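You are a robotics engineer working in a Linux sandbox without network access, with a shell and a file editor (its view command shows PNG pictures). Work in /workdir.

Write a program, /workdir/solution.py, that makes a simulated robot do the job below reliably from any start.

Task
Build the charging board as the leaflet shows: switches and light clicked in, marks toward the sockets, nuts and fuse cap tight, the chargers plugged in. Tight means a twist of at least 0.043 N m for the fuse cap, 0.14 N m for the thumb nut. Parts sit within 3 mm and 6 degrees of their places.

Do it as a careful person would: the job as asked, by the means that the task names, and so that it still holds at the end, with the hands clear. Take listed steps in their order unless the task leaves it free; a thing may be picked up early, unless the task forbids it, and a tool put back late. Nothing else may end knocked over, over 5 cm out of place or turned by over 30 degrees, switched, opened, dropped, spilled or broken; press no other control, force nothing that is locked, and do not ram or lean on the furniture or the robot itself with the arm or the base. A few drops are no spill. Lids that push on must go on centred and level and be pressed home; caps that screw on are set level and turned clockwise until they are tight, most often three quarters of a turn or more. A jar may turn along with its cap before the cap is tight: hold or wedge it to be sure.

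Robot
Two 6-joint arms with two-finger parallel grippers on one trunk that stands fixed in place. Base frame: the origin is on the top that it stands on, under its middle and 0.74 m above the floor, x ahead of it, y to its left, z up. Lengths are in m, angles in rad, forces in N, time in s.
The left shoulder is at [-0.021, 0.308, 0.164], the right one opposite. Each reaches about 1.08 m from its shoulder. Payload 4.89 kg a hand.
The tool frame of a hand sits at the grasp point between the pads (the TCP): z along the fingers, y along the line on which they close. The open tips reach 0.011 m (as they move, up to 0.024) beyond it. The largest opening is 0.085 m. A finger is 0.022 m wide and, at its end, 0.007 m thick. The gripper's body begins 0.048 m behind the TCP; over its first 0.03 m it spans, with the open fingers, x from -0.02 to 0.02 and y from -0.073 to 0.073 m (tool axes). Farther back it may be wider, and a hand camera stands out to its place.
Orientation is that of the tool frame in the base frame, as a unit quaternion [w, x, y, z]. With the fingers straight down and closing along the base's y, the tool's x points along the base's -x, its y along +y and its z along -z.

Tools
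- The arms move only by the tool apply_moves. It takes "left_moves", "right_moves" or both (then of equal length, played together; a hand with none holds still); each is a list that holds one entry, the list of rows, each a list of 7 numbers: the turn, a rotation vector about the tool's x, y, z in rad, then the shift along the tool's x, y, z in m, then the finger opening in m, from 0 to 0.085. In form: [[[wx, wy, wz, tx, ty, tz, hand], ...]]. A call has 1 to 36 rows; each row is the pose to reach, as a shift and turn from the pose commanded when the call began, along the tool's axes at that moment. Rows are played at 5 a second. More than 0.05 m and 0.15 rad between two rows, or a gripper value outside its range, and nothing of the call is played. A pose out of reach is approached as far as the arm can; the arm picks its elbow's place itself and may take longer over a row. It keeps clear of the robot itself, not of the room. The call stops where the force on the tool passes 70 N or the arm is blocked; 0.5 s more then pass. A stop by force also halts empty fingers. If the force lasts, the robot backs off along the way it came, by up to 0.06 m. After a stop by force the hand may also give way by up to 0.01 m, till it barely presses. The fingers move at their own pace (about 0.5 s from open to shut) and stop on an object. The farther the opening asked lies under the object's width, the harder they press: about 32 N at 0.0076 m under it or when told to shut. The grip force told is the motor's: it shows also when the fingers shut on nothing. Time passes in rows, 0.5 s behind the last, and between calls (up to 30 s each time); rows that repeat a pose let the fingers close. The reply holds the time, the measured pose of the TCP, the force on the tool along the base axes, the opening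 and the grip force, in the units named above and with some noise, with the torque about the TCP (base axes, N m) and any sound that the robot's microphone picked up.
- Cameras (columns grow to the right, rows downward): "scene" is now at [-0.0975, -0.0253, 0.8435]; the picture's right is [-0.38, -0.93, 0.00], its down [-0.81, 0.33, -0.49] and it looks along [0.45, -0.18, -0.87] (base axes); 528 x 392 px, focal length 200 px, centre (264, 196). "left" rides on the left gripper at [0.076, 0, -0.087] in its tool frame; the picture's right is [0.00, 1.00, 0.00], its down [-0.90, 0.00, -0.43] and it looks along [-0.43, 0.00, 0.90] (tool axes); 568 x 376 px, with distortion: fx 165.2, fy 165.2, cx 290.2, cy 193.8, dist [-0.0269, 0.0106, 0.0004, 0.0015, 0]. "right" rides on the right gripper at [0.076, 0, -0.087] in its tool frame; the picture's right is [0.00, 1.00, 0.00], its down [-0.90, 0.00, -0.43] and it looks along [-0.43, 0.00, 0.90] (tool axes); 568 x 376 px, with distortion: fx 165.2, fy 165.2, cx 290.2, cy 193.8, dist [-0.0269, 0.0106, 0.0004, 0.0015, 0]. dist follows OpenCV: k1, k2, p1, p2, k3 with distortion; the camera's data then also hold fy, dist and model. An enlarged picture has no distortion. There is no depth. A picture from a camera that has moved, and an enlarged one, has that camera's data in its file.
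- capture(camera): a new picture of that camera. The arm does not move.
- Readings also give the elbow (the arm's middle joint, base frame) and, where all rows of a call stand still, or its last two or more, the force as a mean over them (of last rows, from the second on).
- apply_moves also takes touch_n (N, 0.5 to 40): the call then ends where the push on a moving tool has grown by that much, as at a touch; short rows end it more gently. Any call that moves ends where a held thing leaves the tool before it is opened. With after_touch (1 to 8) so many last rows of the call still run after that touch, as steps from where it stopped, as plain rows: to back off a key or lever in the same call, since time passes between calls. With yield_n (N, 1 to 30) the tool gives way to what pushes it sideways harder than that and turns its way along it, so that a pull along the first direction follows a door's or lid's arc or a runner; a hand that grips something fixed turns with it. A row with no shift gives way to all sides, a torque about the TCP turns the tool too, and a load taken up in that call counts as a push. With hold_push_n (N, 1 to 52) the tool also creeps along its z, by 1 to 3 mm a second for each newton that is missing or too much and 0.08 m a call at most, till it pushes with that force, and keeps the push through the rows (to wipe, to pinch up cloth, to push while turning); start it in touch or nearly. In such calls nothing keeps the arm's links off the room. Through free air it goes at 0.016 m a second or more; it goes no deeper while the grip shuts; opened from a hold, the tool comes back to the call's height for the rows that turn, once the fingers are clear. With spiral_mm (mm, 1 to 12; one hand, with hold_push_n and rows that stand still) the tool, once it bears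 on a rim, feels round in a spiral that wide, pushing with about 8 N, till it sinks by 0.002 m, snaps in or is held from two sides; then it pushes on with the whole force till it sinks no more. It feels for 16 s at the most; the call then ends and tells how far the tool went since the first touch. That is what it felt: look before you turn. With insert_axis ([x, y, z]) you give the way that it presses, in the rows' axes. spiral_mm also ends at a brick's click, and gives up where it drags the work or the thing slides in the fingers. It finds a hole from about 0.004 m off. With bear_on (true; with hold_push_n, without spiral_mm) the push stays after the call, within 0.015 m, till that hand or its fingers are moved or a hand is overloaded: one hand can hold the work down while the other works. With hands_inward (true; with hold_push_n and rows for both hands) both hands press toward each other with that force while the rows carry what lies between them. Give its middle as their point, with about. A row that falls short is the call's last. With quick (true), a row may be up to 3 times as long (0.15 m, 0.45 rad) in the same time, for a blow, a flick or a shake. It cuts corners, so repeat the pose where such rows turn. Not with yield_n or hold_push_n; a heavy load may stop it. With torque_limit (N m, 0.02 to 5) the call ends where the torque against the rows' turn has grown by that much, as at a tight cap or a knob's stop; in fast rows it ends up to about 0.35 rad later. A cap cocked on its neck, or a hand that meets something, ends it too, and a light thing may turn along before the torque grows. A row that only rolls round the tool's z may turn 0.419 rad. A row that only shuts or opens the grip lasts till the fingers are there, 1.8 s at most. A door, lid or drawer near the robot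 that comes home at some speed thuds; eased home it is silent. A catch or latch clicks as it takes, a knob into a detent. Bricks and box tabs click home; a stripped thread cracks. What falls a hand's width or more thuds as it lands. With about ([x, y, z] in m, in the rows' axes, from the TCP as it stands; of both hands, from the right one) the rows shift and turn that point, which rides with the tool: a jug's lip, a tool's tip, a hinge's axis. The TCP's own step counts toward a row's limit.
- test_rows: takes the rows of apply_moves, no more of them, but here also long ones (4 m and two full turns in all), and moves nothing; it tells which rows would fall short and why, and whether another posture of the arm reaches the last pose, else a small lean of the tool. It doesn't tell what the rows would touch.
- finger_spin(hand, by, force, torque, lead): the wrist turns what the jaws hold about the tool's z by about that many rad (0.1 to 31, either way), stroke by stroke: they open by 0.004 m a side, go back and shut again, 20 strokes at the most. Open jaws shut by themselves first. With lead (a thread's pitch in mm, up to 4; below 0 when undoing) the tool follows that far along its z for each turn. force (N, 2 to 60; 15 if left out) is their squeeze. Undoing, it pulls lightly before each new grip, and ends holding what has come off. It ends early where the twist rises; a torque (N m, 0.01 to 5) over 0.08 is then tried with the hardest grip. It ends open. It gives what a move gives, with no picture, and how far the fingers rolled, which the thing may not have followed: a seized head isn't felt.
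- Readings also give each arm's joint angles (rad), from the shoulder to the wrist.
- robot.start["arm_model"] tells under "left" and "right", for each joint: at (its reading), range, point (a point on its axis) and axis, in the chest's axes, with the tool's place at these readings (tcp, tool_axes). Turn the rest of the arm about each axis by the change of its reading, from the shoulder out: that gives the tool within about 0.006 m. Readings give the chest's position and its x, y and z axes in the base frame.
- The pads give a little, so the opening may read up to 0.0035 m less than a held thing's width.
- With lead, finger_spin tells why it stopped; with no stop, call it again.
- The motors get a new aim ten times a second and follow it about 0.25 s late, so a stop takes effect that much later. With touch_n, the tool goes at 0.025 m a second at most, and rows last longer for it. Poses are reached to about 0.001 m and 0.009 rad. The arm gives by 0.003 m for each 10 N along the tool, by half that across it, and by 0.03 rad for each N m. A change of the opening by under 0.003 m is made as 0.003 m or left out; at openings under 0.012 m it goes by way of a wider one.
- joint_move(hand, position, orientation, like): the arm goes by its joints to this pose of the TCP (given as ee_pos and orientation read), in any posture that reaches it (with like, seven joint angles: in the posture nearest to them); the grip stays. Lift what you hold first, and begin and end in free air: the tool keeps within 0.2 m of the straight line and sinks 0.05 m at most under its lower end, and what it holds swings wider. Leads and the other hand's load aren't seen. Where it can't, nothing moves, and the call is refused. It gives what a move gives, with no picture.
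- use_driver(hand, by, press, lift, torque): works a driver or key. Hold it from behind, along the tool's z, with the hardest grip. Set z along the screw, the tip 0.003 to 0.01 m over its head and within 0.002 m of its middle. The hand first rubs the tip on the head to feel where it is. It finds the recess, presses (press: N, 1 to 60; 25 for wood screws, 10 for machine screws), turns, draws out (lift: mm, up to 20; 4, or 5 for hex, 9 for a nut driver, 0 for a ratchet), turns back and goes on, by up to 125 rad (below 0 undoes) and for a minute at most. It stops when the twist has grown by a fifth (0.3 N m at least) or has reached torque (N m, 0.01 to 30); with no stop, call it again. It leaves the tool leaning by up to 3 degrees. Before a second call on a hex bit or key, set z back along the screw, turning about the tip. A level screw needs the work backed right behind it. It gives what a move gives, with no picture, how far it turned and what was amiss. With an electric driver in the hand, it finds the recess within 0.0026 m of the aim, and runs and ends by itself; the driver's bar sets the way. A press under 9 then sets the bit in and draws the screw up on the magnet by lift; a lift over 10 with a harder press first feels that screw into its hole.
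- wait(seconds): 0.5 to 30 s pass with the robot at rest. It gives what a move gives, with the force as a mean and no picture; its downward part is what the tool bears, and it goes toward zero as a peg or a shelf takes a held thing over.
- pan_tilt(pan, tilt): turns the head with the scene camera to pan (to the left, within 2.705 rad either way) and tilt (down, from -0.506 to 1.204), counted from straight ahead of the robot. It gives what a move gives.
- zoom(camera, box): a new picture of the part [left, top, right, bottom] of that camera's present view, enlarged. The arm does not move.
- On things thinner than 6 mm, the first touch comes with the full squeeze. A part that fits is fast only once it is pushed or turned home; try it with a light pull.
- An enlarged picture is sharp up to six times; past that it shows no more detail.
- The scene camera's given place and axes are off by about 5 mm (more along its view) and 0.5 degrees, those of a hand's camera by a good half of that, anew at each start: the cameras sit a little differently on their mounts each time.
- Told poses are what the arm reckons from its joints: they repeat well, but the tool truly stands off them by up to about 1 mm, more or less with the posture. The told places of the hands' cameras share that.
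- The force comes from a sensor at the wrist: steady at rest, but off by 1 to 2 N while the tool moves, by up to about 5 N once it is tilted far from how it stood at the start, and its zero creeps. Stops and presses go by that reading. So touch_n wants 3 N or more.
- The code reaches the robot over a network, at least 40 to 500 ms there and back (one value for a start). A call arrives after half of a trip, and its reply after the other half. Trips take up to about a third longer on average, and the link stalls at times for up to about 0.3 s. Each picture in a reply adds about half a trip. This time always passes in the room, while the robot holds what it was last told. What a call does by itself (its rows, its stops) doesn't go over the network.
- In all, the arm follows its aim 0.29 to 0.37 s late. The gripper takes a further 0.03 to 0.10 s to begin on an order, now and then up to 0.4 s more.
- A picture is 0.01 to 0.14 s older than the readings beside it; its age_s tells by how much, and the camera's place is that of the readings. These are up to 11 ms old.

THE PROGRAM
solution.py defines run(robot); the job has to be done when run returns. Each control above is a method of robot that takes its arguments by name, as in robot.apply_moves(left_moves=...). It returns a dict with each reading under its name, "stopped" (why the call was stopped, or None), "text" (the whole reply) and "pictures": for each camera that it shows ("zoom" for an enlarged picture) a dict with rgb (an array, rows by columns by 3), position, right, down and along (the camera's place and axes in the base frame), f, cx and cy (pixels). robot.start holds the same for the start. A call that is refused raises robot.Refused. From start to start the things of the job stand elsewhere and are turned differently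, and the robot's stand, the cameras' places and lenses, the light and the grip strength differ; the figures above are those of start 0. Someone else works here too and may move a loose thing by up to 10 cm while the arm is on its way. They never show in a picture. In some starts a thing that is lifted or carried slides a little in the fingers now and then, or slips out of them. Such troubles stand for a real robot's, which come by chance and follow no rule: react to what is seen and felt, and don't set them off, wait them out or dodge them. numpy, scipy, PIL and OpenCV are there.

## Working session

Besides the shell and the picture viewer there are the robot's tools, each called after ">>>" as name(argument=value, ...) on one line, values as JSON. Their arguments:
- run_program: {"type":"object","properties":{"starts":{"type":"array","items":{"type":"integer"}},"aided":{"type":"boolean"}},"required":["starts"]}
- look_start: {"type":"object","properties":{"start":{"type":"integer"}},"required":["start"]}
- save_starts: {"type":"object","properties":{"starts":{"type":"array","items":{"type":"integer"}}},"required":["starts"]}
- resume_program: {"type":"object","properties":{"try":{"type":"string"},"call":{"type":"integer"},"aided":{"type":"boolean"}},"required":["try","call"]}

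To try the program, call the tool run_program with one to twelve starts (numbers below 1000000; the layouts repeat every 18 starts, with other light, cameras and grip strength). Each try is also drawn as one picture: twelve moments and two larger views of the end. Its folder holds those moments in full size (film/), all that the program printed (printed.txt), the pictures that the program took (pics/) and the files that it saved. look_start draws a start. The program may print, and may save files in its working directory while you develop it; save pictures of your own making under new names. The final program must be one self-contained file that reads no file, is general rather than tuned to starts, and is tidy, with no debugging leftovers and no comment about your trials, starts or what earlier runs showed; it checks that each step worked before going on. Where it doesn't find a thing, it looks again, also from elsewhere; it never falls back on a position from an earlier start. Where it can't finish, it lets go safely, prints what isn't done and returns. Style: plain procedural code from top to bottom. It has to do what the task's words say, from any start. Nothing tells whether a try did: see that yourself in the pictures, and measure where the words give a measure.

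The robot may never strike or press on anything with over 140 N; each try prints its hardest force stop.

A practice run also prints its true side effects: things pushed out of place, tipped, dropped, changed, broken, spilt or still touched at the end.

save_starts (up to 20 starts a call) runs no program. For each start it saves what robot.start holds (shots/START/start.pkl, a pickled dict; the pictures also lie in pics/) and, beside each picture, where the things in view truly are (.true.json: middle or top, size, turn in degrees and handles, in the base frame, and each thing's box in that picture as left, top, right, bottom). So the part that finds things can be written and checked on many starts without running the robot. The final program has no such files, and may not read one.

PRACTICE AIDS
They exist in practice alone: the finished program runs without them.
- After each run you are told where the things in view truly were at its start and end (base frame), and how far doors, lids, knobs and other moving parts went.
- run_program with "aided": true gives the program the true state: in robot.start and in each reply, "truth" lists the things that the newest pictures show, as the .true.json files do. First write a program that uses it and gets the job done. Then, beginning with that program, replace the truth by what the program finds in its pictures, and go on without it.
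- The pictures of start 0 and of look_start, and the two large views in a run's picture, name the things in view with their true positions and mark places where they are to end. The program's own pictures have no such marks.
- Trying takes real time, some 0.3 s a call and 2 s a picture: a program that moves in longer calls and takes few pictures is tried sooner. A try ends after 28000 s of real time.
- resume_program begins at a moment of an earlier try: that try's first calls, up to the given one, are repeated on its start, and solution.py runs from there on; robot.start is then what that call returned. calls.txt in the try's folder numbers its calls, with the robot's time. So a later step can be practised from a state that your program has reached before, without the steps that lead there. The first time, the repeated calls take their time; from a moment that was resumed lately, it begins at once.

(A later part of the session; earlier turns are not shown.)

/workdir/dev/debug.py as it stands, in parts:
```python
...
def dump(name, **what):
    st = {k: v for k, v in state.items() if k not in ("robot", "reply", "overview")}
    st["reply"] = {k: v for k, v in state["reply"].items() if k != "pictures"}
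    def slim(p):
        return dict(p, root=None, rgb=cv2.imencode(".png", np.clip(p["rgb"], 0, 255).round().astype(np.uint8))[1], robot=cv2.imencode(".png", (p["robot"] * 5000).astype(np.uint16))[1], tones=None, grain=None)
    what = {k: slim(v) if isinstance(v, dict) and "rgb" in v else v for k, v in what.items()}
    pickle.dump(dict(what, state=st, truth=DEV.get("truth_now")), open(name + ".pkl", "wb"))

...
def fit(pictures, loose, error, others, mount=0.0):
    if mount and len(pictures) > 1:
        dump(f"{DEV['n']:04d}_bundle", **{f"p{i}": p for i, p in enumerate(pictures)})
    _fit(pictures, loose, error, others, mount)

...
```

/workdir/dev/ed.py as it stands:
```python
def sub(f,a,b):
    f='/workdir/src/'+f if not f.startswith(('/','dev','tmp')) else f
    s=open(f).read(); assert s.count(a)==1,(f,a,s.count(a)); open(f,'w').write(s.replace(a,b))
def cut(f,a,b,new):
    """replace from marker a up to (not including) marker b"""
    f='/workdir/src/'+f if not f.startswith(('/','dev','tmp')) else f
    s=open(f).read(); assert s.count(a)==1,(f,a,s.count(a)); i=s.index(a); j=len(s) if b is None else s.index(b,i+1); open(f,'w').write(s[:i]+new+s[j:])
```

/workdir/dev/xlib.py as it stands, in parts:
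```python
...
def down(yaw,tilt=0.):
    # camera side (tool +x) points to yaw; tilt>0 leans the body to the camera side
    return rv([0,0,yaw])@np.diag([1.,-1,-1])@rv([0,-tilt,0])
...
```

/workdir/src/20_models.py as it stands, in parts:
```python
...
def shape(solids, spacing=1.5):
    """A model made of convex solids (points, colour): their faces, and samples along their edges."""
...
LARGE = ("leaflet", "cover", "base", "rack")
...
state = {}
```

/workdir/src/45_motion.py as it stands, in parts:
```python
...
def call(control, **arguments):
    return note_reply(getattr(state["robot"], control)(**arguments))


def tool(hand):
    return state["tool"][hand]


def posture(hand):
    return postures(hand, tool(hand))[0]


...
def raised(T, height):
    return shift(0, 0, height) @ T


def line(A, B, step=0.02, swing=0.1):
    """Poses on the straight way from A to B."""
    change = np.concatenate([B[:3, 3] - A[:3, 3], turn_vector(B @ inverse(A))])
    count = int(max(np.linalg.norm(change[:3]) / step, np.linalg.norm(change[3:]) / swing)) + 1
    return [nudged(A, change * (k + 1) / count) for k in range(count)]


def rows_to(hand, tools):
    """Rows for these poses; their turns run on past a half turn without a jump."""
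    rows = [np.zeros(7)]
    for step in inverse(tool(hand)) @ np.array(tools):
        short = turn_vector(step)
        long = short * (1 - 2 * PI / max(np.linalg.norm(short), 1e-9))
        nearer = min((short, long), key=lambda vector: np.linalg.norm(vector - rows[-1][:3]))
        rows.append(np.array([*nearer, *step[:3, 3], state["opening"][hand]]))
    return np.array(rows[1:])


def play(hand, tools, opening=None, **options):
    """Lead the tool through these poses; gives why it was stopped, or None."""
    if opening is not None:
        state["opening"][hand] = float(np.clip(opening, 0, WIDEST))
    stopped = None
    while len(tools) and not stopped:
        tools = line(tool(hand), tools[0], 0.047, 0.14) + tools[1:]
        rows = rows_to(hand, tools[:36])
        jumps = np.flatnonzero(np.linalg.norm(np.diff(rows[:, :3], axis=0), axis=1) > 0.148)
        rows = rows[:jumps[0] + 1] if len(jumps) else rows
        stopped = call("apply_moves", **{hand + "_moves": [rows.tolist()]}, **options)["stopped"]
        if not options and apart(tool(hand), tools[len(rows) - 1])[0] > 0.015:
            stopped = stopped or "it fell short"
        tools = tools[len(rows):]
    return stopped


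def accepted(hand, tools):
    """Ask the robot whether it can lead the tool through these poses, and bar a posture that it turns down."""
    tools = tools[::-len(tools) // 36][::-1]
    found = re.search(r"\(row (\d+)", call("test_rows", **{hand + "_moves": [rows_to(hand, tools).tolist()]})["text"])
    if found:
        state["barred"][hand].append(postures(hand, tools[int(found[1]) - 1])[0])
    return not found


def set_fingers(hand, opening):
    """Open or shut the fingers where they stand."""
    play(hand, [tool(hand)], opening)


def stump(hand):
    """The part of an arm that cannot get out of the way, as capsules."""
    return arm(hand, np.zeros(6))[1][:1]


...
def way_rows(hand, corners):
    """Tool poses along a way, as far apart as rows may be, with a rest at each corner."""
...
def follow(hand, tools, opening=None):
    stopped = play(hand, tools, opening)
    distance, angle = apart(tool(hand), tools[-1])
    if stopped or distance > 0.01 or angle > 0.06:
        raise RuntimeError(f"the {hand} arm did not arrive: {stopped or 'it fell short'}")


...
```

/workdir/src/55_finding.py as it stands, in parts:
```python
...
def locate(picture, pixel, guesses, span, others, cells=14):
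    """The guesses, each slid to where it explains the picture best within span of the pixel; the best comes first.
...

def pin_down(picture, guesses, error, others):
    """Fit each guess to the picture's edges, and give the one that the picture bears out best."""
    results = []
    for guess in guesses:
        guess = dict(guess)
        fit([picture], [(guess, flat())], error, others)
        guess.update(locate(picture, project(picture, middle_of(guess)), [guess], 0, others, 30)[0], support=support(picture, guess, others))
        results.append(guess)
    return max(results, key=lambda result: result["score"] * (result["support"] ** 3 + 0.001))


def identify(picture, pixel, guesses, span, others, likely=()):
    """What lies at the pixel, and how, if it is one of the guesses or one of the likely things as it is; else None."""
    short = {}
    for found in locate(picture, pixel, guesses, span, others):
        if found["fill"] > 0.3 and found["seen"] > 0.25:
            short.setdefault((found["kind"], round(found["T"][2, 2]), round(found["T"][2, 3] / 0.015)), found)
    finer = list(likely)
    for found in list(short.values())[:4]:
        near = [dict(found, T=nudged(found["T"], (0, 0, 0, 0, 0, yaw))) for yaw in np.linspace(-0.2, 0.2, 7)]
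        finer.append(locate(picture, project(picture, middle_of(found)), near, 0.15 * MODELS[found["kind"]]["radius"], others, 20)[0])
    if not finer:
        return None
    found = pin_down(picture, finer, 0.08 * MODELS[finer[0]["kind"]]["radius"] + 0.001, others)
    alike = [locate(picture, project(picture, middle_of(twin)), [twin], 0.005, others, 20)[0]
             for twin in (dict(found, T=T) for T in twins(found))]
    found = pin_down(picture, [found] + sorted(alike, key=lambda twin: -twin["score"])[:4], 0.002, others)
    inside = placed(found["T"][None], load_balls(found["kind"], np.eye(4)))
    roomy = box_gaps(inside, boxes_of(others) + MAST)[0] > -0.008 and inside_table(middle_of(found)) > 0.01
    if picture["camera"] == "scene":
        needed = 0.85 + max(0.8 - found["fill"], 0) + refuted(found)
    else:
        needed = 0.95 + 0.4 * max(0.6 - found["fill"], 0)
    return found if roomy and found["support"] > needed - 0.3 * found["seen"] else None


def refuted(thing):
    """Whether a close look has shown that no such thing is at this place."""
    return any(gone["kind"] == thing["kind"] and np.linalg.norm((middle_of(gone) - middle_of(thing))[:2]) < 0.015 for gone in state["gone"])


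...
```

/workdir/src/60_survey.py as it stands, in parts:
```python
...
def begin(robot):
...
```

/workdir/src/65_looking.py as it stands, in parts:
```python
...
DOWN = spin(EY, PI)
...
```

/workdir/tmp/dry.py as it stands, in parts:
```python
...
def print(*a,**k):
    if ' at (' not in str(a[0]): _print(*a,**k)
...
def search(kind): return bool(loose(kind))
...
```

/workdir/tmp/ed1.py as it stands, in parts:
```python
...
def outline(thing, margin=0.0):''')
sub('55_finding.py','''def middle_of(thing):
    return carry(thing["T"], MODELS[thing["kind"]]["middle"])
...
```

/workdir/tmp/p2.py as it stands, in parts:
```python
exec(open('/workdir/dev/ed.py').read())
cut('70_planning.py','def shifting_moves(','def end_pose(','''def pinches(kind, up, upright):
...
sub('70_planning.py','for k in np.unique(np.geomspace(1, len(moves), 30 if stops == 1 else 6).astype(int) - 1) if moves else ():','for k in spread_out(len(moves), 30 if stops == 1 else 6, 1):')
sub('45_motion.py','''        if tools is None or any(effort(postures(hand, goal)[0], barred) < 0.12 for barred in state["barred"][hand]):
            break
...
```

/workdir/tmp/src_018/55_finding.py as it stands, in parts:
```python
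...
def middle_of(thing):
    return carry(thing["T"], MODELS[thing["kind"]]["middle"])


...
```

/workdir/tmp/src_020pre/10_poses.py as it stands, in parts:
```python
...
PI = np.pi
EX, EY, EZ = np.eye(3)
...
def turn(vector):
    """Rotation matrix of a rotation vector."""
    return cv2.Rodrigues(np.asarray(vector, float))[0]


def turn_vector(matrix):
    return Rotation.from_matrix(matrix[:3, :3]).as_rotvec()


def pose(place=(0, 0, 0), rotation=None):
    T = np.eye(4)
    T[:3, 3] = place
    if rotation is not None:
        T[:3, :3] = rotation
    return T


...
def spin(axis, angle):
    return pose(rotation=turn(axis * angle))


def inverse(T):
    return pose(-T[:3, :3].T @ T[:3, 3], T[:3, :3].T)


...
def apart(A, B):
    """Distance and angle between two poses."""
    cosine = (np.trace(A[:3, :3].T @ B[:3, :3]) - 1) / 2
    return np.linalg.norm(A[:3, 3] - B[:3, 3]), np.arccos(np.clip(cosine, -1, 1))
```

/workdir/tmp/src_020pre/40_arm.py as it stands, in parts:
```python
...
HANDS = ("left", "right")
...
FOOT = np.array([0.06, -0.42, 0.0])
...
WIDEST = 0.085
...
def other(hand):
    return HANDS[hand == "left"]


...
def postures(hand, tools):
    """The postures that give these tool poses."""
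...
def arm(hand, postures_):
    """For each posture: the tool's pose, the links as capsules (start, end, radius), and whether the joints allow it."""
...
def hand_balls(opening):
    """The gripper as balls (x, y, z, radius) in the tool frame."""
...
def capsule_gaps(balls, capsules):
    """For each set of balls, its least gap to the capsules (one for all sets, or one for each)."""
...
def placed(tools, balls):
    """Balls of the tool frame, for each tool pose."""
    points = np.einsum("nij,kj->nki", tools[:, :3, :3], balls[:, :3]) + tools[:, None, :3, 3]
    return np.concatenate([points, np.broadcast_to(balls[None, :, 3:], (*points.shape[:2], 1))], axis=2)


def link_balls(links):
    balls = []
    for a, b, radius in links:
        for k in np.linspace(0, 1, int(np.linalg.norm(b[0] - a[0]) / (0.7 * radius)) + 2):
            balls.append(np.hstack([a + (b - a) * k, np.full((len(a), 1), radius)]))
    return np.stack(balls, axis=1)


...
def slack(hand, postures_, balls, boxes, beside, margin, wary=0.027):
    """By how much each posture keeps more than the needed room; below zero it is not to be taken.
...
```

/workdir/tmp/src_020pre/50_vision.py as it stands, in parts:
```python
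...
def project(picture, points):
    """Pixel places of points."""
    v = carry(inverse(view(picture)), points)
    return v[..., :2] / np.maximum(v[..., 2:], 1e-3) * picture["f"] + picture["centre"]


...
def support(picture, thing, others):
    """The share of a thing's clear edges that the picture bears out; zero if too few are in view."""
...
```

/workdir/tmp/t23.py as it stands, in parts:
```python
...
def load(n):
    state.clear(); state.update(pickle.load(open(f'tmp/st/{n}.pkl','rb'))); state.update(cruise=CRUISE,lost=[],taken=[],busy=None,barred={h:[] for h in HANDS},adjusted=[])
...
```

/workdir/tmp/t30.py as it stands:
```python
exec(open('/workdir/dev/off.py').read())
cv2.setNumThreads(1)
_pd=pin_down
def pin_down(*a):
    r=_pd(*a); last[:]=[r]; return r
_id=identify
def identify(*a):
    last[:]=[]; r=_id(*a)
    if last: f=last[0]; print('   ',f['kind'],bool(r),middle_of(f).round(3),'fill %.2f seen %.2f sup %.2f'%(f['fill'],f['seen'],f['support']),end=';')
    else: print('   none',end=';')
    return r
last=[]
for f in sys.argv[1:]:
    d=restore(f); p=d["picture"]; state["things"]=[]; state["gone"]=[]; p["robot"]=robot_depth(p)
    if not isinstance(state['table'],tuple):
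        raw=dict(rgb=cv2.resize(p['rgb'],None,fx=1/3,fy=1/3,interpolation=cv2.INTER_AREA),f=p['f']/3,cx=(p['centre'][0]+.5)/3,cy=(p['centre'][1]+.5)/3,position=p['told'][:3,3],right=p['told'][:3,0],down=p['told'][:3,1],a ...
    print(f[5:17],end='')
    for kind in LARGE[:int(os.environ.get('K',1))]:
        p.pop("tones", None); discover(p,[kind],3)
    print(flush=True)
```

```bash
cd /workdir && export OMP_NUM_THREADS=1 OPENBLAS_NUM_THREADS=1 && cat > tmp/t31.py <<'EOF'
exec(open('/workdir/dev/off.py').read())
for n in (1,3,4):
    d=pickle.load(open(f'runs/019_start36/cp_{n}.pkl','rb')); state.update(d['state'])
    print('cp',n,'R',posture('right').round(2),state['reply']['right_joint angles'])
    for h in HANDS:
        for b in state['barred'][h]:
            T,links,_=arm(h,b); f=placed(T,hand_balls(0.066)); foot=arm('right',np.zeros(6))[1][:1]
            g=np.array([capsule_gaps(f[:,k:k+1],foot)[0] for k in range(f.shape[1])]); k=g.argmin()
            print(h,b.round(2),'p',T[0,:3,3].round(3),'z',T[0,:3,2].round(2),'x',T[0,:3,0].round(2),'gap %.1f'%(g.min()*1e3),hand_balls(0.066)[k].round(3),'links',[round(1e3*capsule_gaps(link_balls([l]),foot)[0]) for l in links[4:]])
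EOF
python tmp/t31.py; K=4 python tmp/t30.py $(cat tmp/ovs.txt) $(for s in 36 40 43 45; do ls runs/019_start$s/*survey.pkl | head -1; done) | sed -E 's/\[[^]]*\]//g; s/ +/ /g' | cut -c1-220
```

```text
cp 1 R [-2.8   0.55  0.35  0.    1.57 -1.3 ] [-2.803, 0.136, 0.0, 1.417, 1.552, 1.567, -1.299]
cp 3 R [-2.8   0.55  0.35  0.    1.57 -1.3 ] [-2.801, 0.138, 0.0, 1.415, 1.552, 1.567, -1.299]
left [ 1.14  0.74  0.07 -0.32  1.18 -0.87] p [ 0.16  -0.348  0.073] z [-0.23 -0.42 -0.88] x [ 0.42  0.77 -0.48] gap 30.8 [-0.011 -0.04   0.017  0.   ] links [291, 193, 147, 82]
left [ 1.14  0.74  0.03 -0.32  1.18 -0.87] p [ 0.16  -0.348  0.027] z [-0.23 -0.42 -0.88] x [ 0.42  0.77 -0.48] gap 30.8 [-0.011 -0.04   0.017  0.   ] links [285, 186, 132, 82]
cp 4 R [-2.8   0.25  0.35  0.    1.57  2.37] [-2.798, -0.583, 0.0, 1.963, 1.379, 1.569, 2.367]
left [ 1.14  0.74  0.07 -0.32  1.18 -0.87] p [ 0.16  -0.348  0.073] z [-0.23 -0.42 -0.88] x [ 0.42  0.77 -0.48] gap 30.8 [-0.011 -0.04   0.017  0.   ] links [291, 193, 147, 82]
left [ 1.14  0.74  0.03 -0.32  1.18 -0.87] p [ 0.16  -0.348  0.027] z [-0.23 -0.42 -0.88] x [ 0.42  0.77 -0.48] gap 30.8 [-0.011 -0.04   0.017  0.   ] links [285, 186, 132, 82]
left [ 1.07  0.72  0.07 -0.5   0.92  2.31] p [ 0.161 -0.346  0.072] z [-0.35 -0.63 -0.7 ] x [-0.34 -0.61  0.72] gap 30.6 [0.011 0.04  0.017 0.   ] links [338, 235, 190, 116]
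left [ 1.07  0.72  0.03 -0.5   0.92  2.31] p [ 0.161 -0.346  0.026] z [-0.35 -0.63 -0.7 ] x [-0.34 -0.61  0.72] gap 30.6 [0.011 0.04  0.017 0.   ] links [338, 235, 184, 116]
018_start0/0 leaflet True fill 2.89 seen 1.00 sup 0.81; cover True fill 2.82 seen 1.00 sup 0.73; base False fill 3.08 seen 1.00 sup 0.43; base True fill 3.41 seen 1.00 sup 0.91; rack True fill 3.56 seen 1.00 sup 0.88;
010_start11/ leaflet True fill 2.99 seen 1.00 sup 0.82; cover True fill 3.03 seen 1.00 sup 0.82; base True fill 3.52 seen 1.00 sup 0.83; rack True fill 3.53 seen 1.00 sup 0.91;
010_start5/o leaflet True fill 2.81 seen 0.99 sup 0.78; cover True fill 3.08 seen 1.00 sup 1.00; base True fill 3.37 seen 1.00 sup 0.98; rack True fill 3.43 seen 1.00 sup 0.94;
010_start7/o leaflet True fill 2.99 seen 0.99 sup 0.79; cover True fill 3.11 seen 1.00 sup 1.00; base True fill 2.98 seen 0.60 sup 0.95; rack True fill 3.48 seen 1.00 sup 0.90;
010_start8/o leaflet True fill 2.97 seen 1.00 sup 0.80; cover True fill 3.05 seen 1.00 sup 0.98; base True fill 3.47 seen 1.00 sup 0.94; rack True fill 3.71 seen 1.00 sup 0.96;
010_start9/o leaflet True fill 2.77 seen 0.99 sup 0.78; cover True fill 3.02 seen 1.00 sup 0.99; base True fill 3.36 seen 1.00 sup 0.94; rack True fill 3.32 seen 1.00 sup 0.89;
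017_start19/ leaflet True fill 3.07 seen 1.00 sup 0.80; cover True fill 3.10 seen 1.00 sup 0.91; base True fill 3.51 seen 1.00 sup 0.98; rack True fill 3.69 seen 1.00 sup 0.91;
017_start20/ leaflet True fill 3.03 seen 1.00 sup 0.79; cover True fill 3.08 seen 1.00 sup 0.93; base True fill 3.55 seen 1.00 sup 0.92; rack True fill 3.74 seen 1.00 sup 0.97;
017_start21/ leaflet True fill 2.75 seen 0.99 sup 0.85; cover True fill 3.03 seen 1.00 sup 0.98; base True fill 3.38 seen 1.00 sup 0.97; rack True fill 3.77 seen 1.00 sup 0.97;
017_start22/ leaflet True fill 2.80 seen 0.97 sup 0.85; cover True fill 3.02 seen 1.00 sup 0.93; base True fill 3.26 seen 1.00 sup 0.85; rack True fill 3.67 seen 1.00 sup 0.88;
017_start24/ leaflet True fill 3.12 seen 1.00 sup 0.76; cover True fill 3.11 seen 1.00 sup 0.99; base True fill 3.54 seen 1.00 sup 0.99; rack True fill 3.75 seen 1.00 sup 0.97;
017_start28/ leaflet True fill 2.83 seen 0.98 sup 0.81; cover True fill 2.97 seen 1.00 sup 0.87; base True fill 3.25 seen 1.00 sup 0.71; rack True fill 3.66 seen 1.00 sup 0.82;
017_start30/ leaflet True fill 2.90 seen 0.94 sup 0.75; cover True fill 3.02 seen 1.00 sup 0.98; base True fill 3.48 seen 1.00 sup 0.94; rack True fill 3.78 seen 1.00 sup 0.96;
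017_start31/ leaflet True fill 3.11 seen 0.98 sup 0.72; cover True fill 3.10 seen 1.00 sup 0.97; base True fill 3.49 seen 1.00 sup 0.96; rack True fill 3.72 seen 1.00 sup 0.94;
017_start32/ leaflet True fill 3.01 seen 1.00 sup 0.80; cover True fill 3.06 seen 1.00 sup 0.99; base True fill 3.13 seen 0.96 sup 0.95; rack True fill 3.28 seen 1.00 sup 0.90;
017_start33/ leaflet True fill 2.99 seen 0.96 sup 0.56; cover True fill 2.96 seen 1.00 sup 0.68; base True fill 3.51 seen 1.00 sup 0.58; rack True fill 3.80 seen 1.00 sup 0.90;
017_start34/ leaflet True fill 2.85 seen 0.94 sup 0.72; cover True fill 2.92 seen 1.00 sup 0.71; base True fill 3.44 seen 1.00 sup 0.75; rack True fill 3.88 seen 1.00 sup 0.97;
017_start35/ leaflet True fill 3.04 seen 0.96 sup 0.72; cover True fill 3.04 seen 1.00 sup 0.96; base True fill 3.46 seen 1.00 sup 0.99; rack True fill 3.87 seen 1.00 sup 0.99;
019_start36/ leaflet True fill 2.62 seen 0.99 sup 0.79; cover True fill 3.09 seen 1.00 sup 0.96; base True fill 3.41 seen 1.00 sup 0.91; rack True fill 3.60 seen 1.00 sup 0.88;
019_start40/ leaflet True fill 3.06 seen 0.97 sup 0.67; cover True fill 3.09 seen 1.00 sup 0.97; base True fill 3.57 seen 1.00 sup 0.96; rack True fill 3.79 seen 1.00 sup 0.99;
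019_start43/ leaflet True fill 2.76 seen 0.96 sup 0.69; cover True fill 2.99 seen 1.00 sup 0.96; base True fill 2.77 seen 0.91 sup 0.79; rack True fill 3.43 seen 1.00 sup 0.84;
019_start45/ leaflet False fill 3.07 seen 0.97 sup 0.55; leaflet False fill 0.93 seen 1.00 sup 0.41; leaflet False fill 0.37 seen 1.00 sup 0.25; cover True fill 3.06 seen 1.00 sup 0.99; base False fill 2.46 seen 1.00 sup
```

```bash
cd /workdir && python - <<'EOF'
exec(open('/workdir/dev/ed.py').read())
cut('55_finding.py','def pin_down(','def identify(','''def pin_down(picture, guesses, error, others):
    """Fit each guess to the picture's edges, and give the one that the picture bears out best.

    The scene camera's distance is not known well, so large things may seem to lie higher or lower in its picture.
    """
    results = []
    for guess in guesses:
        trial, give = dict(guess), 0.01 * (picture["camera"] == "scene" and guess["kind"] in LARGE)
        fit([picture], [(trial, np.diag([0.01, 0.01, give, 0, 0, 0.2]))], error, others)
        level = dict(trial, T=raised(trial["T"], guess["T"][2, 3] - trial["T"][2, 3]))
        results.append(dict(locate(picture, project(picture, middle_of(trial)), [level], 0, others, 30)[0], support=support(picture, trial, others)))
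    return max(results, key=lambda result: result["score"] * (result["support"] ** 3 + 0.001))


''')
sub('55_finding.py','''        needed = 0.85 + max(0.8 - found["fill"], 0) + refuted(found)''','''        needed = 0.85 + max(0.8 - found["fill"], 0) + refuted(found) - 0.25 * (found["kind"] == "leaflet" and found["fill"] > 2)''')
cut('45_motion.py','def rows_to(','def set_fingers(','''def rows_to(hand, tools):
    """Rows for as many of these poses as one call can take; their turns run on past a half turn."""
    rows = [np.zeros(7)]
    for step in inverse(tool(hand)) @ np.array(tools[:36]):
        short = turn_vector(step)
        long = short * (1 - 2 * PI / max(np.linalg.norm(short), 1e-9))
        nearer = min((short, long), key=lambda vector: np.linalg.norm(vector - rows[-1][:3]))
        if len(rows) > 1 and np.linalg.norm(nearer - rows[-1][:3]) > 1.13 * apart(spin(rows[-1][:3], 1), step)[1] + 0.001:
            break
        rows.append(np.array([*nearer, *step[:3, 3], state["opening"][hand]]))
    return np.array(rows[1:])


def play(hand, tools, opening=None, **options):
    """Lead the tool through these poses; gives why it was stopped, or None."""
    if opening is not None:
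        state["opening"][hand] = float(np.clip(opening, 0, WIDEST))
    stopped = None
    while len(tools) and not stopped:
        tools = line(tool(hand), tools[0], 0.047, 0.14) + tools[1:]
        rows = rows_to(hand, tools, 0.148)
        stopped = call("apply_moves", **{hand + "_moves": [rows.tolist()]}, **options)["stopped"]
        if not options and apart(tool(hand), tools[len(rows) - 1])[0] > 0.015:
            stopped = stopped or "it fell short"
        tools = tools[len(rows):]
    return stopped


def accepted(hand, tools):
    """Ask the robot whether it can lead the tool through these poses, and bar a posture that it turns down."""
    tools = tools[::-len(tools) // 36][::-1]
    found = re.search(r"\\(row (\\d+)", call("test_rows", **{hand + "_moves": [rows_to(hand, tools, 0.8).tolist()]})["text"])
    if found:
        state["barred"][hand].append(postures(hand, tools[int(found[1]) - 1])[0])
    return not found


''')
sub('45_motion.py','''def rows_to(hand, tools):
    """Rows for as many of these poses as one call can take; their turns run on past a half turn."""''','''def rows_to(hand, tools, swing):
    """Rows for as many of these poses as one call can take, with at most swing between them; turns run on past a half turn."""''')
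sub('45_motion.py','''        if len(rows) > 1 and np.linalg.norm(nearer - rows[-1][:3]) > 1.13 * apart(spin(rows[-1][:3], 1), step)[1] + 0.001:''','''        if len(rows) > 1 and np.linalg.norm(nearer - rows[-1][:3]) > swing:''')
EOF
cat > dev/e8.py <<'EOF'
def run(robot):
    import os, json
    begin(robot)
    rng = np.random.default_rng(int.from_bytes(os.urandom(4), "little"))
    state["cruise"] = 0.3
    out = open("probe.jsonl", "w")
    def go(hand, p):
        a = posture(hand); b = np.array(p)
        up = a.copy(); up[2] = max(a[2], 0.4)
        follow(hand, way_rows(hand, [a, up + 1e-6, np.r_[b[:2], max(b[2], 0.4), b[3:]], b + 1e-6]))
    for hand in ("left", "right"):
        if hand == "left":
            go("right", (-2.2, 0.5, 0.4, 0, PI / 2, 0)); go("left", (1.0, 0.7, 0.35, 0, PI / 2, 0))
        else:
            go("left", (0.3, 0.3, 0.45, 0, PI / 2, 0)); go("right", (0.3, 0.35, 0.35, 0, PI / 2, 0))
        n = 0
        while n < 55:
            phi = rng.uniform(-0.6, 2.3); u = np.array([np.cos(phi), np.sin(phi), 0])
            z = rng.choice([rng.uniform(0.015, 0.05), rng.uniform(0.02, 0.2)])
            R = turn(np.cross(EZ, u) * rng.uniform(-0.1, 0.95)) @ turn(u * rng.uniform(-0.5, 0.5)) @ turn(EZ * phi) @ DOWN[:3, :3] @ turn(EZ * (rng.choice([0, PI / 2, PI, -PI / 2]) + rng.uniform(-0.5, 0.5)))
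            tools = [pose(FOOT + u * r + z * EZ, R) for r in np.arange(0.25, 0.049, -0.01)]
            P = postures(hand, tools); opening = float(rng.choice([0.01, 0.04, 0.066, 0.085]))
            if not arm(hand, P[:11])[2].all() or slack(hand, P[:1], hand_balls(opening) * (1, 1, 1, 0), [], stump(other(hand)), -0.02)[0] < 0: continue
            way = list(arm(hand, posture(hand) + (P[0] - posture(hand)) * np.linspace(0, 1, 16)[1:, None])[0])
            state["opening"][hand] = opening
            rows = rows_to(hand, way + tools, 1.0)
            if len(rows) < 36: continue
            text = call("test_rows", **{hand + "_moves": [rows.tolist()]})["text"]
            m = re.search(r"\(row (\d+): (.*?); short by ([\d.]+) m and ([\d.]+)", text)
            out.write(json.dumps(dict(hand=hand, T=tools[0].tolist(), u=u.tolist(), opening=opening, hit=m and m.groups())) + "\n"); out.flush()
            n += 1
        state["opening"][hand] = 0.085
EOF
./build.sh dev/debug.py dev/e8.py
```

```text
2180 solution.py
```

>>> run_program(starts=[0,1,2,3], aided=true)

```text
start 0: the program ran to its end; ended at 70 s after 114 calls; force stops 0; side effects: none; picture: runs/020_start0/film.png
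truly, at the start (base frame, m): charging board base middle [0.365, -0.344, 0.026], turned -45.0 degrees; socket module middle [0.052, -0.138, 0.015], turned -174.0 degrees; socket module middle [0.158, -0.352, 0.015], turned -29.0 degrees; socket module middle [0.2, -0.199, 0.015], turned -44.0 degrees; socket module middle [0.401, 0.077, 0.015], turned -58.0 degrees; board cover middle [0.488, -0.205, 0.011], turned -47.0 degrees; fuse middle [0.523, -0.504, 0.017], turned -39.0 degrees; small switch middle [0.262, -0.4, 0.011], turned 94.0 degrees; small switch middle [0.212, -0.02, 0.011], turned 30.0 degrees; small switch middle [0.305, -0.024, 0.011], turned 60.0 degrees; small switch middle [0.246, -0.116, 0.011], turned 49.0 degrees; main switch middle [0.102, -0.226, 0.017], turned 100.0 degrees; pilot light middle [0.693, -0.33, 0.007], turned -102.0 degrees; thumb nut middle [0.503, -0.559, 0.009], turned 123.0 degrees; thumb nut middle [0.381, -0.501, 0.009], turned 57.0 degrees; fuse cap middle [0.647, -0.394, 0.01], turned 29.0 degrees
truly, at the end (base frame, m): charging board base middle [0.365, -0.344, 0.026], turned -45.0 degrees; socket module middle [0.052, -0.138, 0.015], turned -174.0 degrees; socket module middle [0.158, -0.352, 0.015], turned -29.0 degrees; socket module middle [0.2, -0.199, 0.015], turned -44.0 degrees; socket module middle [0.401, 0.077, 0.015], turned -58.0 degrees; board cover middle [0.488, -0.205, 0.011], turned -47.0 degrees; fuse middle [0.523, -0.504, 0.017], turned -39.0 degrees; small switch middle [0.262, -0.4, 0.011], turned 94.0 degrees; small switch middle [0.212, -0.02, 0.011], turned 30.0 degrees; small switch middle [0.305, -0.024, 0.011], turned 60.0 degrees; small switch middle [0.246, -0.116, 0.011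], turned 49.0 degrees; main switch middle [0.102, -0.226, 0.017], turned 100.0 degrees; pilot light middle [0.693, -0.33, 0.007], turned -102.0 degrees; thumb nut middle [0.503, -0.559, 0.009], turned 123.0 degrees; thumb nut middle [0.381, -0.501, 0.009], turned 57.0 degrees; fuse cap middle [0.647, -0.394, 0.01], turned 29.0 degrees

start 1: the program ran to its end; ended at 29 s after 114 calls; force stops 0; side effects: none; picture: runs/020_start1/film.png
truly, at the start (base frame, m): charging board base middle [0.385, -0.344, 0.026], turned -45.0 degrees; socket module middle [0.243, -0.459, 0.015], turned 111.0 degrees; socket module middle [0.002, -0.113, 0.015], turned 60.0 degrees; socket module middle [0.378, -0.006, 0.015], turned 154.0 degrees; socket module middle [0.119, -0.254, 0.015], turned 151.0 degrees; board cover middle [0.482, -0.225, 0.011], turned -45.0 degrees; fuse middle [0.479, -0.562, 0.017], turned -49.0 degrees; small switch middle [0.295, -0.046, 0.011], turned 99.0 degrees; small switch middle [0.276, 0.03, 0.011], turned -161.0 degrees; small switch middle [0.129, -0.079, 0.011], turned 148.0 degrees; small switch middle [0.191, 0.076, 0.011], turned 40.0 degrees; main switch middle [0.223, -0.173, 0.017], turned -66.0 degrees; pilot light middle [0.593, -0.391, 0.007], turned -133.0 degrees; thumb nut middle [0.462, -0.621, 0.009], turned -7.0 degrees; thumb nut middle [0.225, -0.342, 0.009], turned -97.0 degrees; fuse cap middle [0.678, -0.326, 0.01], turned 69.0 degrees
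truly, at the end (base frame, m): charging board base middle [0.385, -0.344, 0.026], turned -45.0 degrees; socket module middle [0.243, -0.459, 0.015], turned 111.0 degrees; socket module middle [0.002, -0.113, 0.015], turned 60.0 degrees; socket module middle [0.378, -0.006, 0.015], turned 154.0 degrees; socket module middle [0.119, -0.254, 0.015], turned 151.0 degrees; board cover middle [0.482, -0.225, 0.011], turned -45.0 degrees; fuse middle [0.479, -0.562, 0.017], turned -49.0 degrees; small switch middle [0.295, -0.046, 0.011], turned 99.0 degrees; small switch middle [0.276, 0.03, 0.011], turned -161.0 degrees; small switch middle [0.129, -0.079, 0.011], turned 148.0 degrees; small switch middle [0.191, 0.076, 0.011], turned 40.0 degrees; main switch middle [0.223, -0.173, 0.017], turned -66.0 degrees; pilot light middle [0.593, -0.391, 0.007], turned -133.0 degrees; thumb nut middle [0.462, -0.621, 0.009], turned -7.0 degrees; thumb nut middle [0.225, -0.342, 0.009], turned -97.0 degrees; phone charger middle [0.388, -0.599, 0.021], turned 76.0 degrees

start 2: the program ran to its end; ended at 27 s after 114 calls; force stops 0; side effects: none; picture: runs/020_start2/film.png
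truly, at the start (base frame, m): charging board base middle [0.365, -0.344, 0.026], turned -45.0 degrees; socket module middle [0.286, -0.477, 0.015], turned 138.0 degrees; socket module middle [0.107, -0.055, 0.015], turned 113.0 degrees; socket module middle [0.193, -0.415, 0.015], turned 135.0 degrees; socket module middle [0.25, -0.1, 0.015], turned -127.0 degrees; board cover middle [0.468, -0.21, 0.011], turned -47.0 degrees; fuse middle [0.41, -0.555, 0.017], turned -72.0 degrees; small switch middle [0.161, -0.124, 0.011], turned -63.0 degrees; small switch middle [0.226, -0.174, 0.011], turned -146.0 degrees; small switch middle [0.075, -0.297, 0.011], turned 51.0 degrees; small switch middle [0.141, -0.327, 0.011], turned 50.0 degrees; main switch middle [0.223, 0.083, 0.017], turned -165.0 degrees; pilot light middle [0.754, -0.542, 0.007], turned 155.0 degrees; thumb nut middle [0.658, -0.42, 0.009], turned -81.0 degrees; thumb nut middle [0.487, -0.578, 0.009], turned 122.0 degrees; fuse cap middle [0.46, -0.659, 0.01], turned -56.0 degrees
truly, at the end (base frame, m): charging board base middle [0.365, -0.344, 0.026], turned -45.0 degrees; socket module middle [0.286, -0.477, 0.015], turned 138.0 degrees; socket module middle [0.107, -0.055, 0.015], turned 113.0 degrees; socket module middle [0.193, -0.415, 0.015], turned 135.0 degrees; socket module middle [0.25, -0.1, 0.015], turned -127.0 degrees; board cover middle [0.468, -0.21, 0.011], turned -47.0 degrees; fuse middle [0.41, -0.555, 0.017], turned -72.0 degrees; small switch middle [0.161, -0.124, 0.011], turned -63.0 degrees; small switch middle [0.226, -0.174, 0.011], turned -146.0 degrees; small switch middle [0.141, -0.327, 0.011], turned 50.0 degrees; main switch middle [0.223, 0.083,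 0.017], turned -165.0 degrees; pilot light middle [0.754, -0.542, 0.007], turned 155.0 degrees; thumb nut middle [0.658, -0.42, 0.009], turned -81.0 degrees; thumb nut middle [0.487, -0.578, 0.009], turned 122.0 degrees; fuse cap middle [0.46, -0.659, 0.01], turned -56.0 degrees; phone charger middle [0.359, -0.625, 0.021], turned -162.0 degrees

start 3: the program ran to its end; ended at 34 s after 114 calls; force stops 0; side effects: none; picture: runs/020_start3/film.png
truly, at the start (base frame, m): charging board base middle [0.372, -0.353, 0.026], turned -43.0 degrees; socket module middle [0.157, -0.345, 0.015], turned -100.0 degrees; socket module middle [0.236, 0.064, 0.015], turned 53.0 degrees; socket module middle [0.095, -0.289, 0.015], turned -18.0 degrees; socket module middle [0.265, 0.149, 0.015], turned -59.0 degrees; board cover middle [0.482, -0.225, 0.011], turned -45.0 degrees; fuse middle [0.56, -0.487, 0.017], turned -52.0 degrees; small switch middle [0.187, -0.194, 0.011], turned -116.0 degrees; small switch middle [0.339, -0.032, 0.011], turned -8.0 degrees; small switch middle [0.309, -0.081, 0.011], turned 73.0 degrees; small switch middle [0.083, -0.193, 0.011], turned -40.0 degrees; main switch middle [0.102, -0.009, 0.017], turned -169.0 degrees; pilot light middle [0.606, -0.403, 0.007], turned 32.0 degrees; thumb nut middle [0.635, -0.451, 0.009], turned -173.0 degrees; thumb nut middle [0.692, -0.38, 0.009], turned 159.0 degrees; fuse cap middle [0.248, -0.405, 0.01], turned 128.0 degrees
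truly, at the end (base frame, m): charging board base middle [0.372, -0.353, 0.026], turned -43.0 degrees; socket module middle [0.157, -0.345, 0.015], turned -100.0 degrees; socket module middle [0.236, 0.064, 0.015], turned 53.0 degrees; socket module middle [0.095, -0.289, 0.015], turned -18.0 degrees; socket module middle [0.265, 0.149, 0.015], turned -59.0 degrees; board cover middle [0.482, -0.225, 0.011], turned -45.0 degrees; fuse middle [0.56, -0.487, 0.017], turned -52.0 degrees; small switch middle [0.187, -0.194, 0.011], turned -116.0 degrees; small switch middle [0.339, -0.032, 0.011], turned -8.0 degrees; small switch middle [0.309, -0.081, 0.011], turned 73.0 degrees; small switch middle [0.083, -0.193, 0.011], turned -40.0 degrees; main switch middle [0.102, -0.009, 0.017], turned -169.0 degrees; pilot light middle [0.606, -0.403, 0.007], turned 32.0 degrees; thumb nut middle [0.635, -0.451, 0.009], turned -173.0 degrees; thumb nut middle [0.692, -0.38, 0.009], turned 159.0 degrees; fuse cap middle [0.248, -0.405, 0.01], turned 128.0 degrees
```

```bash
cd /workdir && export OMP_NUM_THREADS=1 OPENBLAS_NUM_THREADS=1 && cat > tmp/t32.py <<'EOF'
exec(open('/workdir/dev/off.py').read())
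from collections import Counter
D=[json.loads(l) for f in glob.glob('runs/020_*/probe.jsonl') for l in open(f)]
print(Counter((d['hand'],d['hit'] and d['hit'][1],d['hit'] and int(d['hit'][0])>16) for d in D))
B=[]
for d in D:
    if d['hit'] and int(d['hit'][0])>16 and ('body' in d['hit'][1] or 'meet' in d['hit'][1]):
        r=0.25-0.01*(int(d['hit'][0])-16)+float(d['hit'][2]); T=np.array(d['T']); u=np.array(d['u']); T[:3,3]+=u*(r-0.25)
        B.append(dict(d,T=T,r=r,u=u,why=d['hit'][1]))
pickle.dump(B,open('tmp/probe.pkl','wb'))
foot=arm('right',np.zeros(6))[1][:1]
if __name__=='__main__':
  for b in sorted([b for b in B if b['hand']=='left'],key=lambda b:b['T'][2,3])[::3]:
    T=b['T']; f=placed(T[None],hand_balls(b['opening'])); g=np.array([capsule_gaps(f[:,k:k+1],foot)[0] for k in range(f.shape[1])]); k=g.argmin(); u=b['u']
    print('phi %4.0f z %3.0f r %3.0f lean %3.0f side %3.0f x.u %5.2f o %2.0f gap %3.0f'%(np.degrees(np.arctan2(u[1],u[0])),T[2,3]*1e3,b['r']*1e3,np.degrees(np.arcsin(-T[:3,2]@u)),np.degrees(np.arcsin(T[:3,2]@np.cross(EZ,u))),T[:3,0]@u,b['opening']*1e3,g.min()*1e3),(hand_balls(b['opening'])[k,:3]*1e3).round(),b['why'][-10:],b['hit'][2:])
EOF
python tmp/t32.py
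```

```text
Counter({('right', "the arm would meet the robot's body", True): 205, ('left', 'the arm would meet the other arm', True): 138, ('left', "the arm would meet the robot's body", True): 79, ('right', "the arm would meet the robot's body", False): 15, ('left', 'the arm would meet the other arm', False): 3})
phi   56 z  15 r 105 lean  33 side  10 x.u -0.83 o 85 gap  13 [ 82.   0. -98.]  other arm ['0.005', '0.0']
phi   19 z  16 r 145 lean  15 side -21 x.u -0.86 o 85 gap  15 [ 82.   0. -98.]  other arm ['0.005', '0.0']
phi   81 z  18 r 126 lean  23 side   1 x.u -0.89 o 66 gap  10 [ 82.   0. -98.]  other arm ['0.006', '0.0']
phi   38 z  18 r 124 lean   7 side   1 x.u  0.96 o 10 gap  11 [-41.   0. -95.]  other arm ['0.004', '0.0']
phi   69 z  20 r 118 lean  14 side  18 x.u  0.89 o 40 gap  20 [-41.   0. -95.] bot's body ['0.008', '0.0']
phi   22 z  21 r 118 lean  26 side -22 x.u -0.79 o 85 gap  12 [ 82.   0. -98.]  other arm ['0.008', '0.0']
phi   95 z  21 r 164 lean  -0 side  15 x.u  0.44 o 40 gap  40 [ -7.  61. -74.] bot's body ['0.004', '0.0']
phi   45 z  22 r 169 lean   5 side  11 x.u -1.00 o 66 gap  12 [ 82.   0. -98.]  other arm ['0.009', '0.0']
phi   43 z  23 r 160 lean   3 side   1 x.u -0.91 o 66 gap  12 [ 82.   0. -98.]  other arm ['0.01', '0.0']
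phi  -10 z  23 r 203 lean  13 side -19 x.u  0.95 o 66 gap 104 [-41.   0. -95.]  other arm ['0.013', '0.0']
phi   65 z  24 r 175 lean  -1 side -11 x.u -1.00 o 85 gap   7 [ 82.   0. -98.]  other arm ['0.005', '0.0']
phi   82 z  25 r 168 lean   7 side  22 x.u -0.17 o 85 gap  34 [  7.  68. -37.] bot's body ['0.008', '0.0']
phi   27 z  27 r 145 lean  -2 side   9 x.u  0.97 o 66 gap  17 [ -41.    0. -112.]  other arm ['0.005', '0.0']
phi   -4 z  28 r 191 lean  14 side  -1 x.u  0.97 o 40 gap  88 [-41.   0. -95.]  other arm ['0.011', '0.0']
phi    5 z  29 r 194 lean   2 side  -4 x.u  0.96 o 10 gap  73 [-41.   0. -95.]  other arm ['0.004', '0.0']
phi   41 z  30 r 119 lean  20 side  17 x.u  0.91 o 66 gap  36 [-41.   0. -95.] bot's body ['0.009', '0.0']
phi   28 z  30 r 126 lean  46 side  -7 x.u -0.62 o 66 gap  35 [11. 40. 17.] bot's body ['0.006', '0.0']
phi   69 z  30 r 110 lean  48 side  12 x.u -0.66 o 85 gap  35 [11. 42. 11.] bot's body ['0.01', '0.0']
phi   67 z  32 r 139 lean  -1 side -15 x.u -0.88 o 10 gap   7 [ 82.   0. -98.]  other arm ['0.009', '0.0']
phi   32 z  32 r 166 lean   7 side  -9 x.u -0.96 o 40 gap  14 [ 82.   0. -98.]  other arm ['0.006', '0.0']
phi   66 z  32 r 144 lean  42 side -10 x.u -0.17 o 10 gap  53 [11. 12. 24.] bot's body ['0.004', '0.0']
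phi   61 z  33 r 131 lean   1 side -16 x.u  1.00 o 10 gap   8 [-41.   0. -95.]  other arm ['0.011', '0.0']
phi   18 z  35 r 121 lean  46 side -12 x.u -0.67 o 40 gap  31 [ 11. -20.  23.] bot's body ['0.011', '0.0']
phi   83 z  36 r 162 lean   6 side  19 x.u -0.93 o 85 gap  12 [ 82.   0. -98.]  other arm ['0.012', '0.0']
phi   25 z  37 r 134 lean  47 side  24 x.u -0.44 o 66 gap  34 [ 11. -40.  17.] bot's body ['0.004', '0.0']
phi   47 z  37 r 118 lean  30 side  23 x.u  0.85 o 40 gap  32 [-11. -20.  23.] bot's body ['0.008', '0.0']
phi   73 z  37 r 149 lean  29 side  15 x.u  0.16 o 40 gap  49 [-11. -27.  23.] bot's body ['0.009', '0.0']
phi   87 z  38 r 165 lean   1 side  24 x.u  0.33 o 40 gap  35 [ -7. -61. -74.] bot's body ['0.005', '0.0']
phi    7 z  39 r 218 lean  -0 side   9 x.u -0.47 o 66 gap  90 [  7. -64. -81.]  other arm ['0.008', '0.0']
phi   75 z  40 r 144 lean  42 side  17 x.u -0.08 o 66 gap  38 [ 11. -40.  17.] bot's body ['0.004', '0.0']
phi   66 z  40 r 114 lean  36 side  -7 x.u  0.80 o 85 gap  38 [-11.  42.  11.] bot's body ['0.004', '0.0']
phi   47 z  41 r 145 lean  48 side   1 x.u  0.24 o 40 gap  45 [-11. -27.  23.] bot's body ['0.005', '0.0']
phi    7 z  42 r 153 lean  37 side  -3 x.u -0.20 o 66 gap  45 [11. 40. 17.]  other arm ['0.013', '0.0']
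phi   63 z  42 r 134 lean  -4 side -24 x.u  0.98 o 66 gap   7 [-41.   0. -95.]  other arm ['0.004', '0.0']
phi   28 z  43 r 144 lean  30 side  17 x.u  0.37 o 85 gap  32 [-11. -50.  11.] bot's body ['0.004', '0.0']
phi   77 z  44 r 172 lean  -5 side -21 x.u  0.39 o 85 gap  36 [ -7. -68. -37.] bot's body ['0.012', '0.0']
phi   -9 z  45 r 240 lean   5 side  -9 x.u -0.38 o 10 gap 117 [  7. -58. -65.]  other arm ['0.01', '0.0']
phi   58 z  47 r 122 lean  16 side -15 x.u -0.89 o 85 gap  13 [ 82.   0. -98.]  other arm ['0.012', '0.0']
phi   67 z  47 r 146 lean  19 side  17 x.u -0.45 o 66 gap  32 [  7.  58. -31.] bot's body ['0.006', '0.0']
phi   89 z  47 r 144 lean   5 side  28 x.u -0.98 o 85 gap  12 [ 82.   0. -98.]  other arm ['0.004', '0.0']
phi   71 z  48 r 124 lean  40 side  23 x.u -0.73 o 66 gap  36 [ 11. -33.  17.] bot's body ['0.004', '0.0']
phi   36 z  49 r 130 lean  31 side  -1 x.u -0.76 o 10 gap  37 [ 82.   0. -98.] bot's body ['0.01', '0.0']
phi   34 z  54 r 156 lean  -1 side  22 x.u  0.99 o 85 gap  32 [-41.   0. -95.]  other arm ['0.006', '0.0']
phi   99 z  59 r 131 lean  17 side  19 x.u -0.85 o 10 gap   5 [ 82.   0. -98.]  other arm ['0.011', '0.0']
phi   64 z  63 r 118 lean  12 side  17 x.u  0.90 o 85 gap  25 [-41.   0. -95.]  other arm ['0.008', '0.0']
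phi   18 z  69 r 111 lean  51 side   0 x.u  0.62 o 40 gap  24 [-11.  20.  23.] bot's body ['0.011', '0.0']
phi    7 z  74 r 187 lean  20 side -16 x.u  0.89 o 85 gap 100 [-11.  50.  11.]  other arm ['0.007', '0.0']
phi    3 z  79 r 151 lean  42 side -26 x.u  0.69 o 66 gap  60 [-11. -40.  17.]  other arm ['0.011', '0.0']
phi   81 z  84 r 134 lean  16 side -12 x.u -0.96 o 85 gap   1 [ 82.   0. -98.]  other arm ['0.004', '0.0']
phi   96 z  86 r 123 lean   5 side   4 x.u  0.94 o 10 gap   7 [-41.   0. -95.]  other arm ['0.013', '0.0']
phi   70 z  93 r 151 lean  10 side   3 x.u -0.98 o 10 gap   6 [ 82.   0. -98.]  other arm ['0.011', '0.0']
phi   91 z  93 r  94 lean  40 side  25 x.u  0.52 o 66 gap  -5 [-11.  40.  17.]  other arm ['0.004', '0.0']
phi   49 z 102 r 151 lean   4 side  -5 x.u  0.30 o 85 gap  17 [ -7. -68. -37.]  other arm ['0.011', '0.0']
phi   26 z 106 r 169 lean  -5 side  13 x.u -0.13 o 40 gap  31 [  7. -61. -74.]  other arm ['0.009', '0.0']
phi   56 z 110 r 174 lean  -0 side  17 x.u -0.96 o 85 gap  13 [ 82.   0. -98.]  other arm ['0.004', '0.0']
phi   51 z 113 r 116 lean   9 side -24 x.u  0.91 o 85 gap  22 [-41.   0. -95.]  other arm ['0.006', '0.0']
phi    6 z 120 r 175 lean  20 side -20 x.u -0.23 o 85 gap  55 [  7.  68. -37.]  other arm ['0.005', '0.0']
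phi  116 z 124 r 125 lean  -5 side -11 x.u  0.97 o 66 gap  -0 [-41.   0. -95.]  other arm ['0.005', '0.0']
phi   80 z 128 r 107 lean   8 side  -2 x.u  0.99 o 85 gap   5 [-41.   0. -95.]  other arm ['0.007', '0.0']
phi   89 z 135 r 109 lean   5 side  -0 x.u  0.93 o 10 gap   8 [-41.   0. -95.]  other arm ['0.009', '0.0']
phi   39 z 137 r 131 lean  36 side -23 x.u -0.34 o 10 gap  40 [ 11. -12.  24.]  other arm ['0.011', '0.0']
phi   51 z 139 r 130 lean  32 side  -4 x.u  0.38 o 85 gap  19 [-11.  50.  11.]  other arm ['0.01', '0.0']
phi   25 z 146 r 109 lean  37 side -18 x.u -0.68 o 40 gap  14 [11. 27. 23.]  other arm ['0.009', '0.0']
phi   65 z 150 r 127 lean  36 side  14 x.u  0.06 o 40 gap  28 [-11. -27.  23.]  other arm ['0.007', '0.0']
phi   79 z 152 r 105 lean  11 side  -5 x.u -0.98 o 66 gap   5 [ 82.   0. -98.]  other arm ['0.005', '0.0']
phi   53 z 153 r 117 lean  -1 side  -8 x.u  0.89 o 66 gap  16 [-41.   0. -95.]  other arm ['0.007', '0.0']
phi   85 z 156 r 127 lean  29 side   7 x.u  0.25 o 66 gap  18 [-11.  40.  17.]  other arm ['0.007', '0.0']
phi   76 z 162 r 102 lean  33 side  10 x.u  0.79 o 85 gap  19 [-11.  42.  11.]  other arm ['0.012', '0.0']
phi   73 z 165 r  92 lean  37 side  -6 x.u  0.80 o 66 gap  13 [-11.  33.  17.]  other arm ['0.012', '0.0']
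phi   73 z 169 r 134 lean  11 side  -9 x.u -0.10 o 10 gap  33 [  7. -49. -51.]  other arm ['0.004', '0.0']
phi   75 z 174 r 110 lean  52 side  -2 x.u  0.13 o 66 gap   8 [-11. -40.  17.]  other arm ['0.01', '0.0']
phi   58 z 179 r 124 lean  38 side  -6 x.u -0.04 o 40 gap  25 [11. 27. 23.]  other arm ['0.004', '0.0']
phi   58 z 197 r 102 lean  38 side -27 x.u -0.59 o 85 gap   8 [11. 50. 11.]  other arm ['0.012', '0.0']
```

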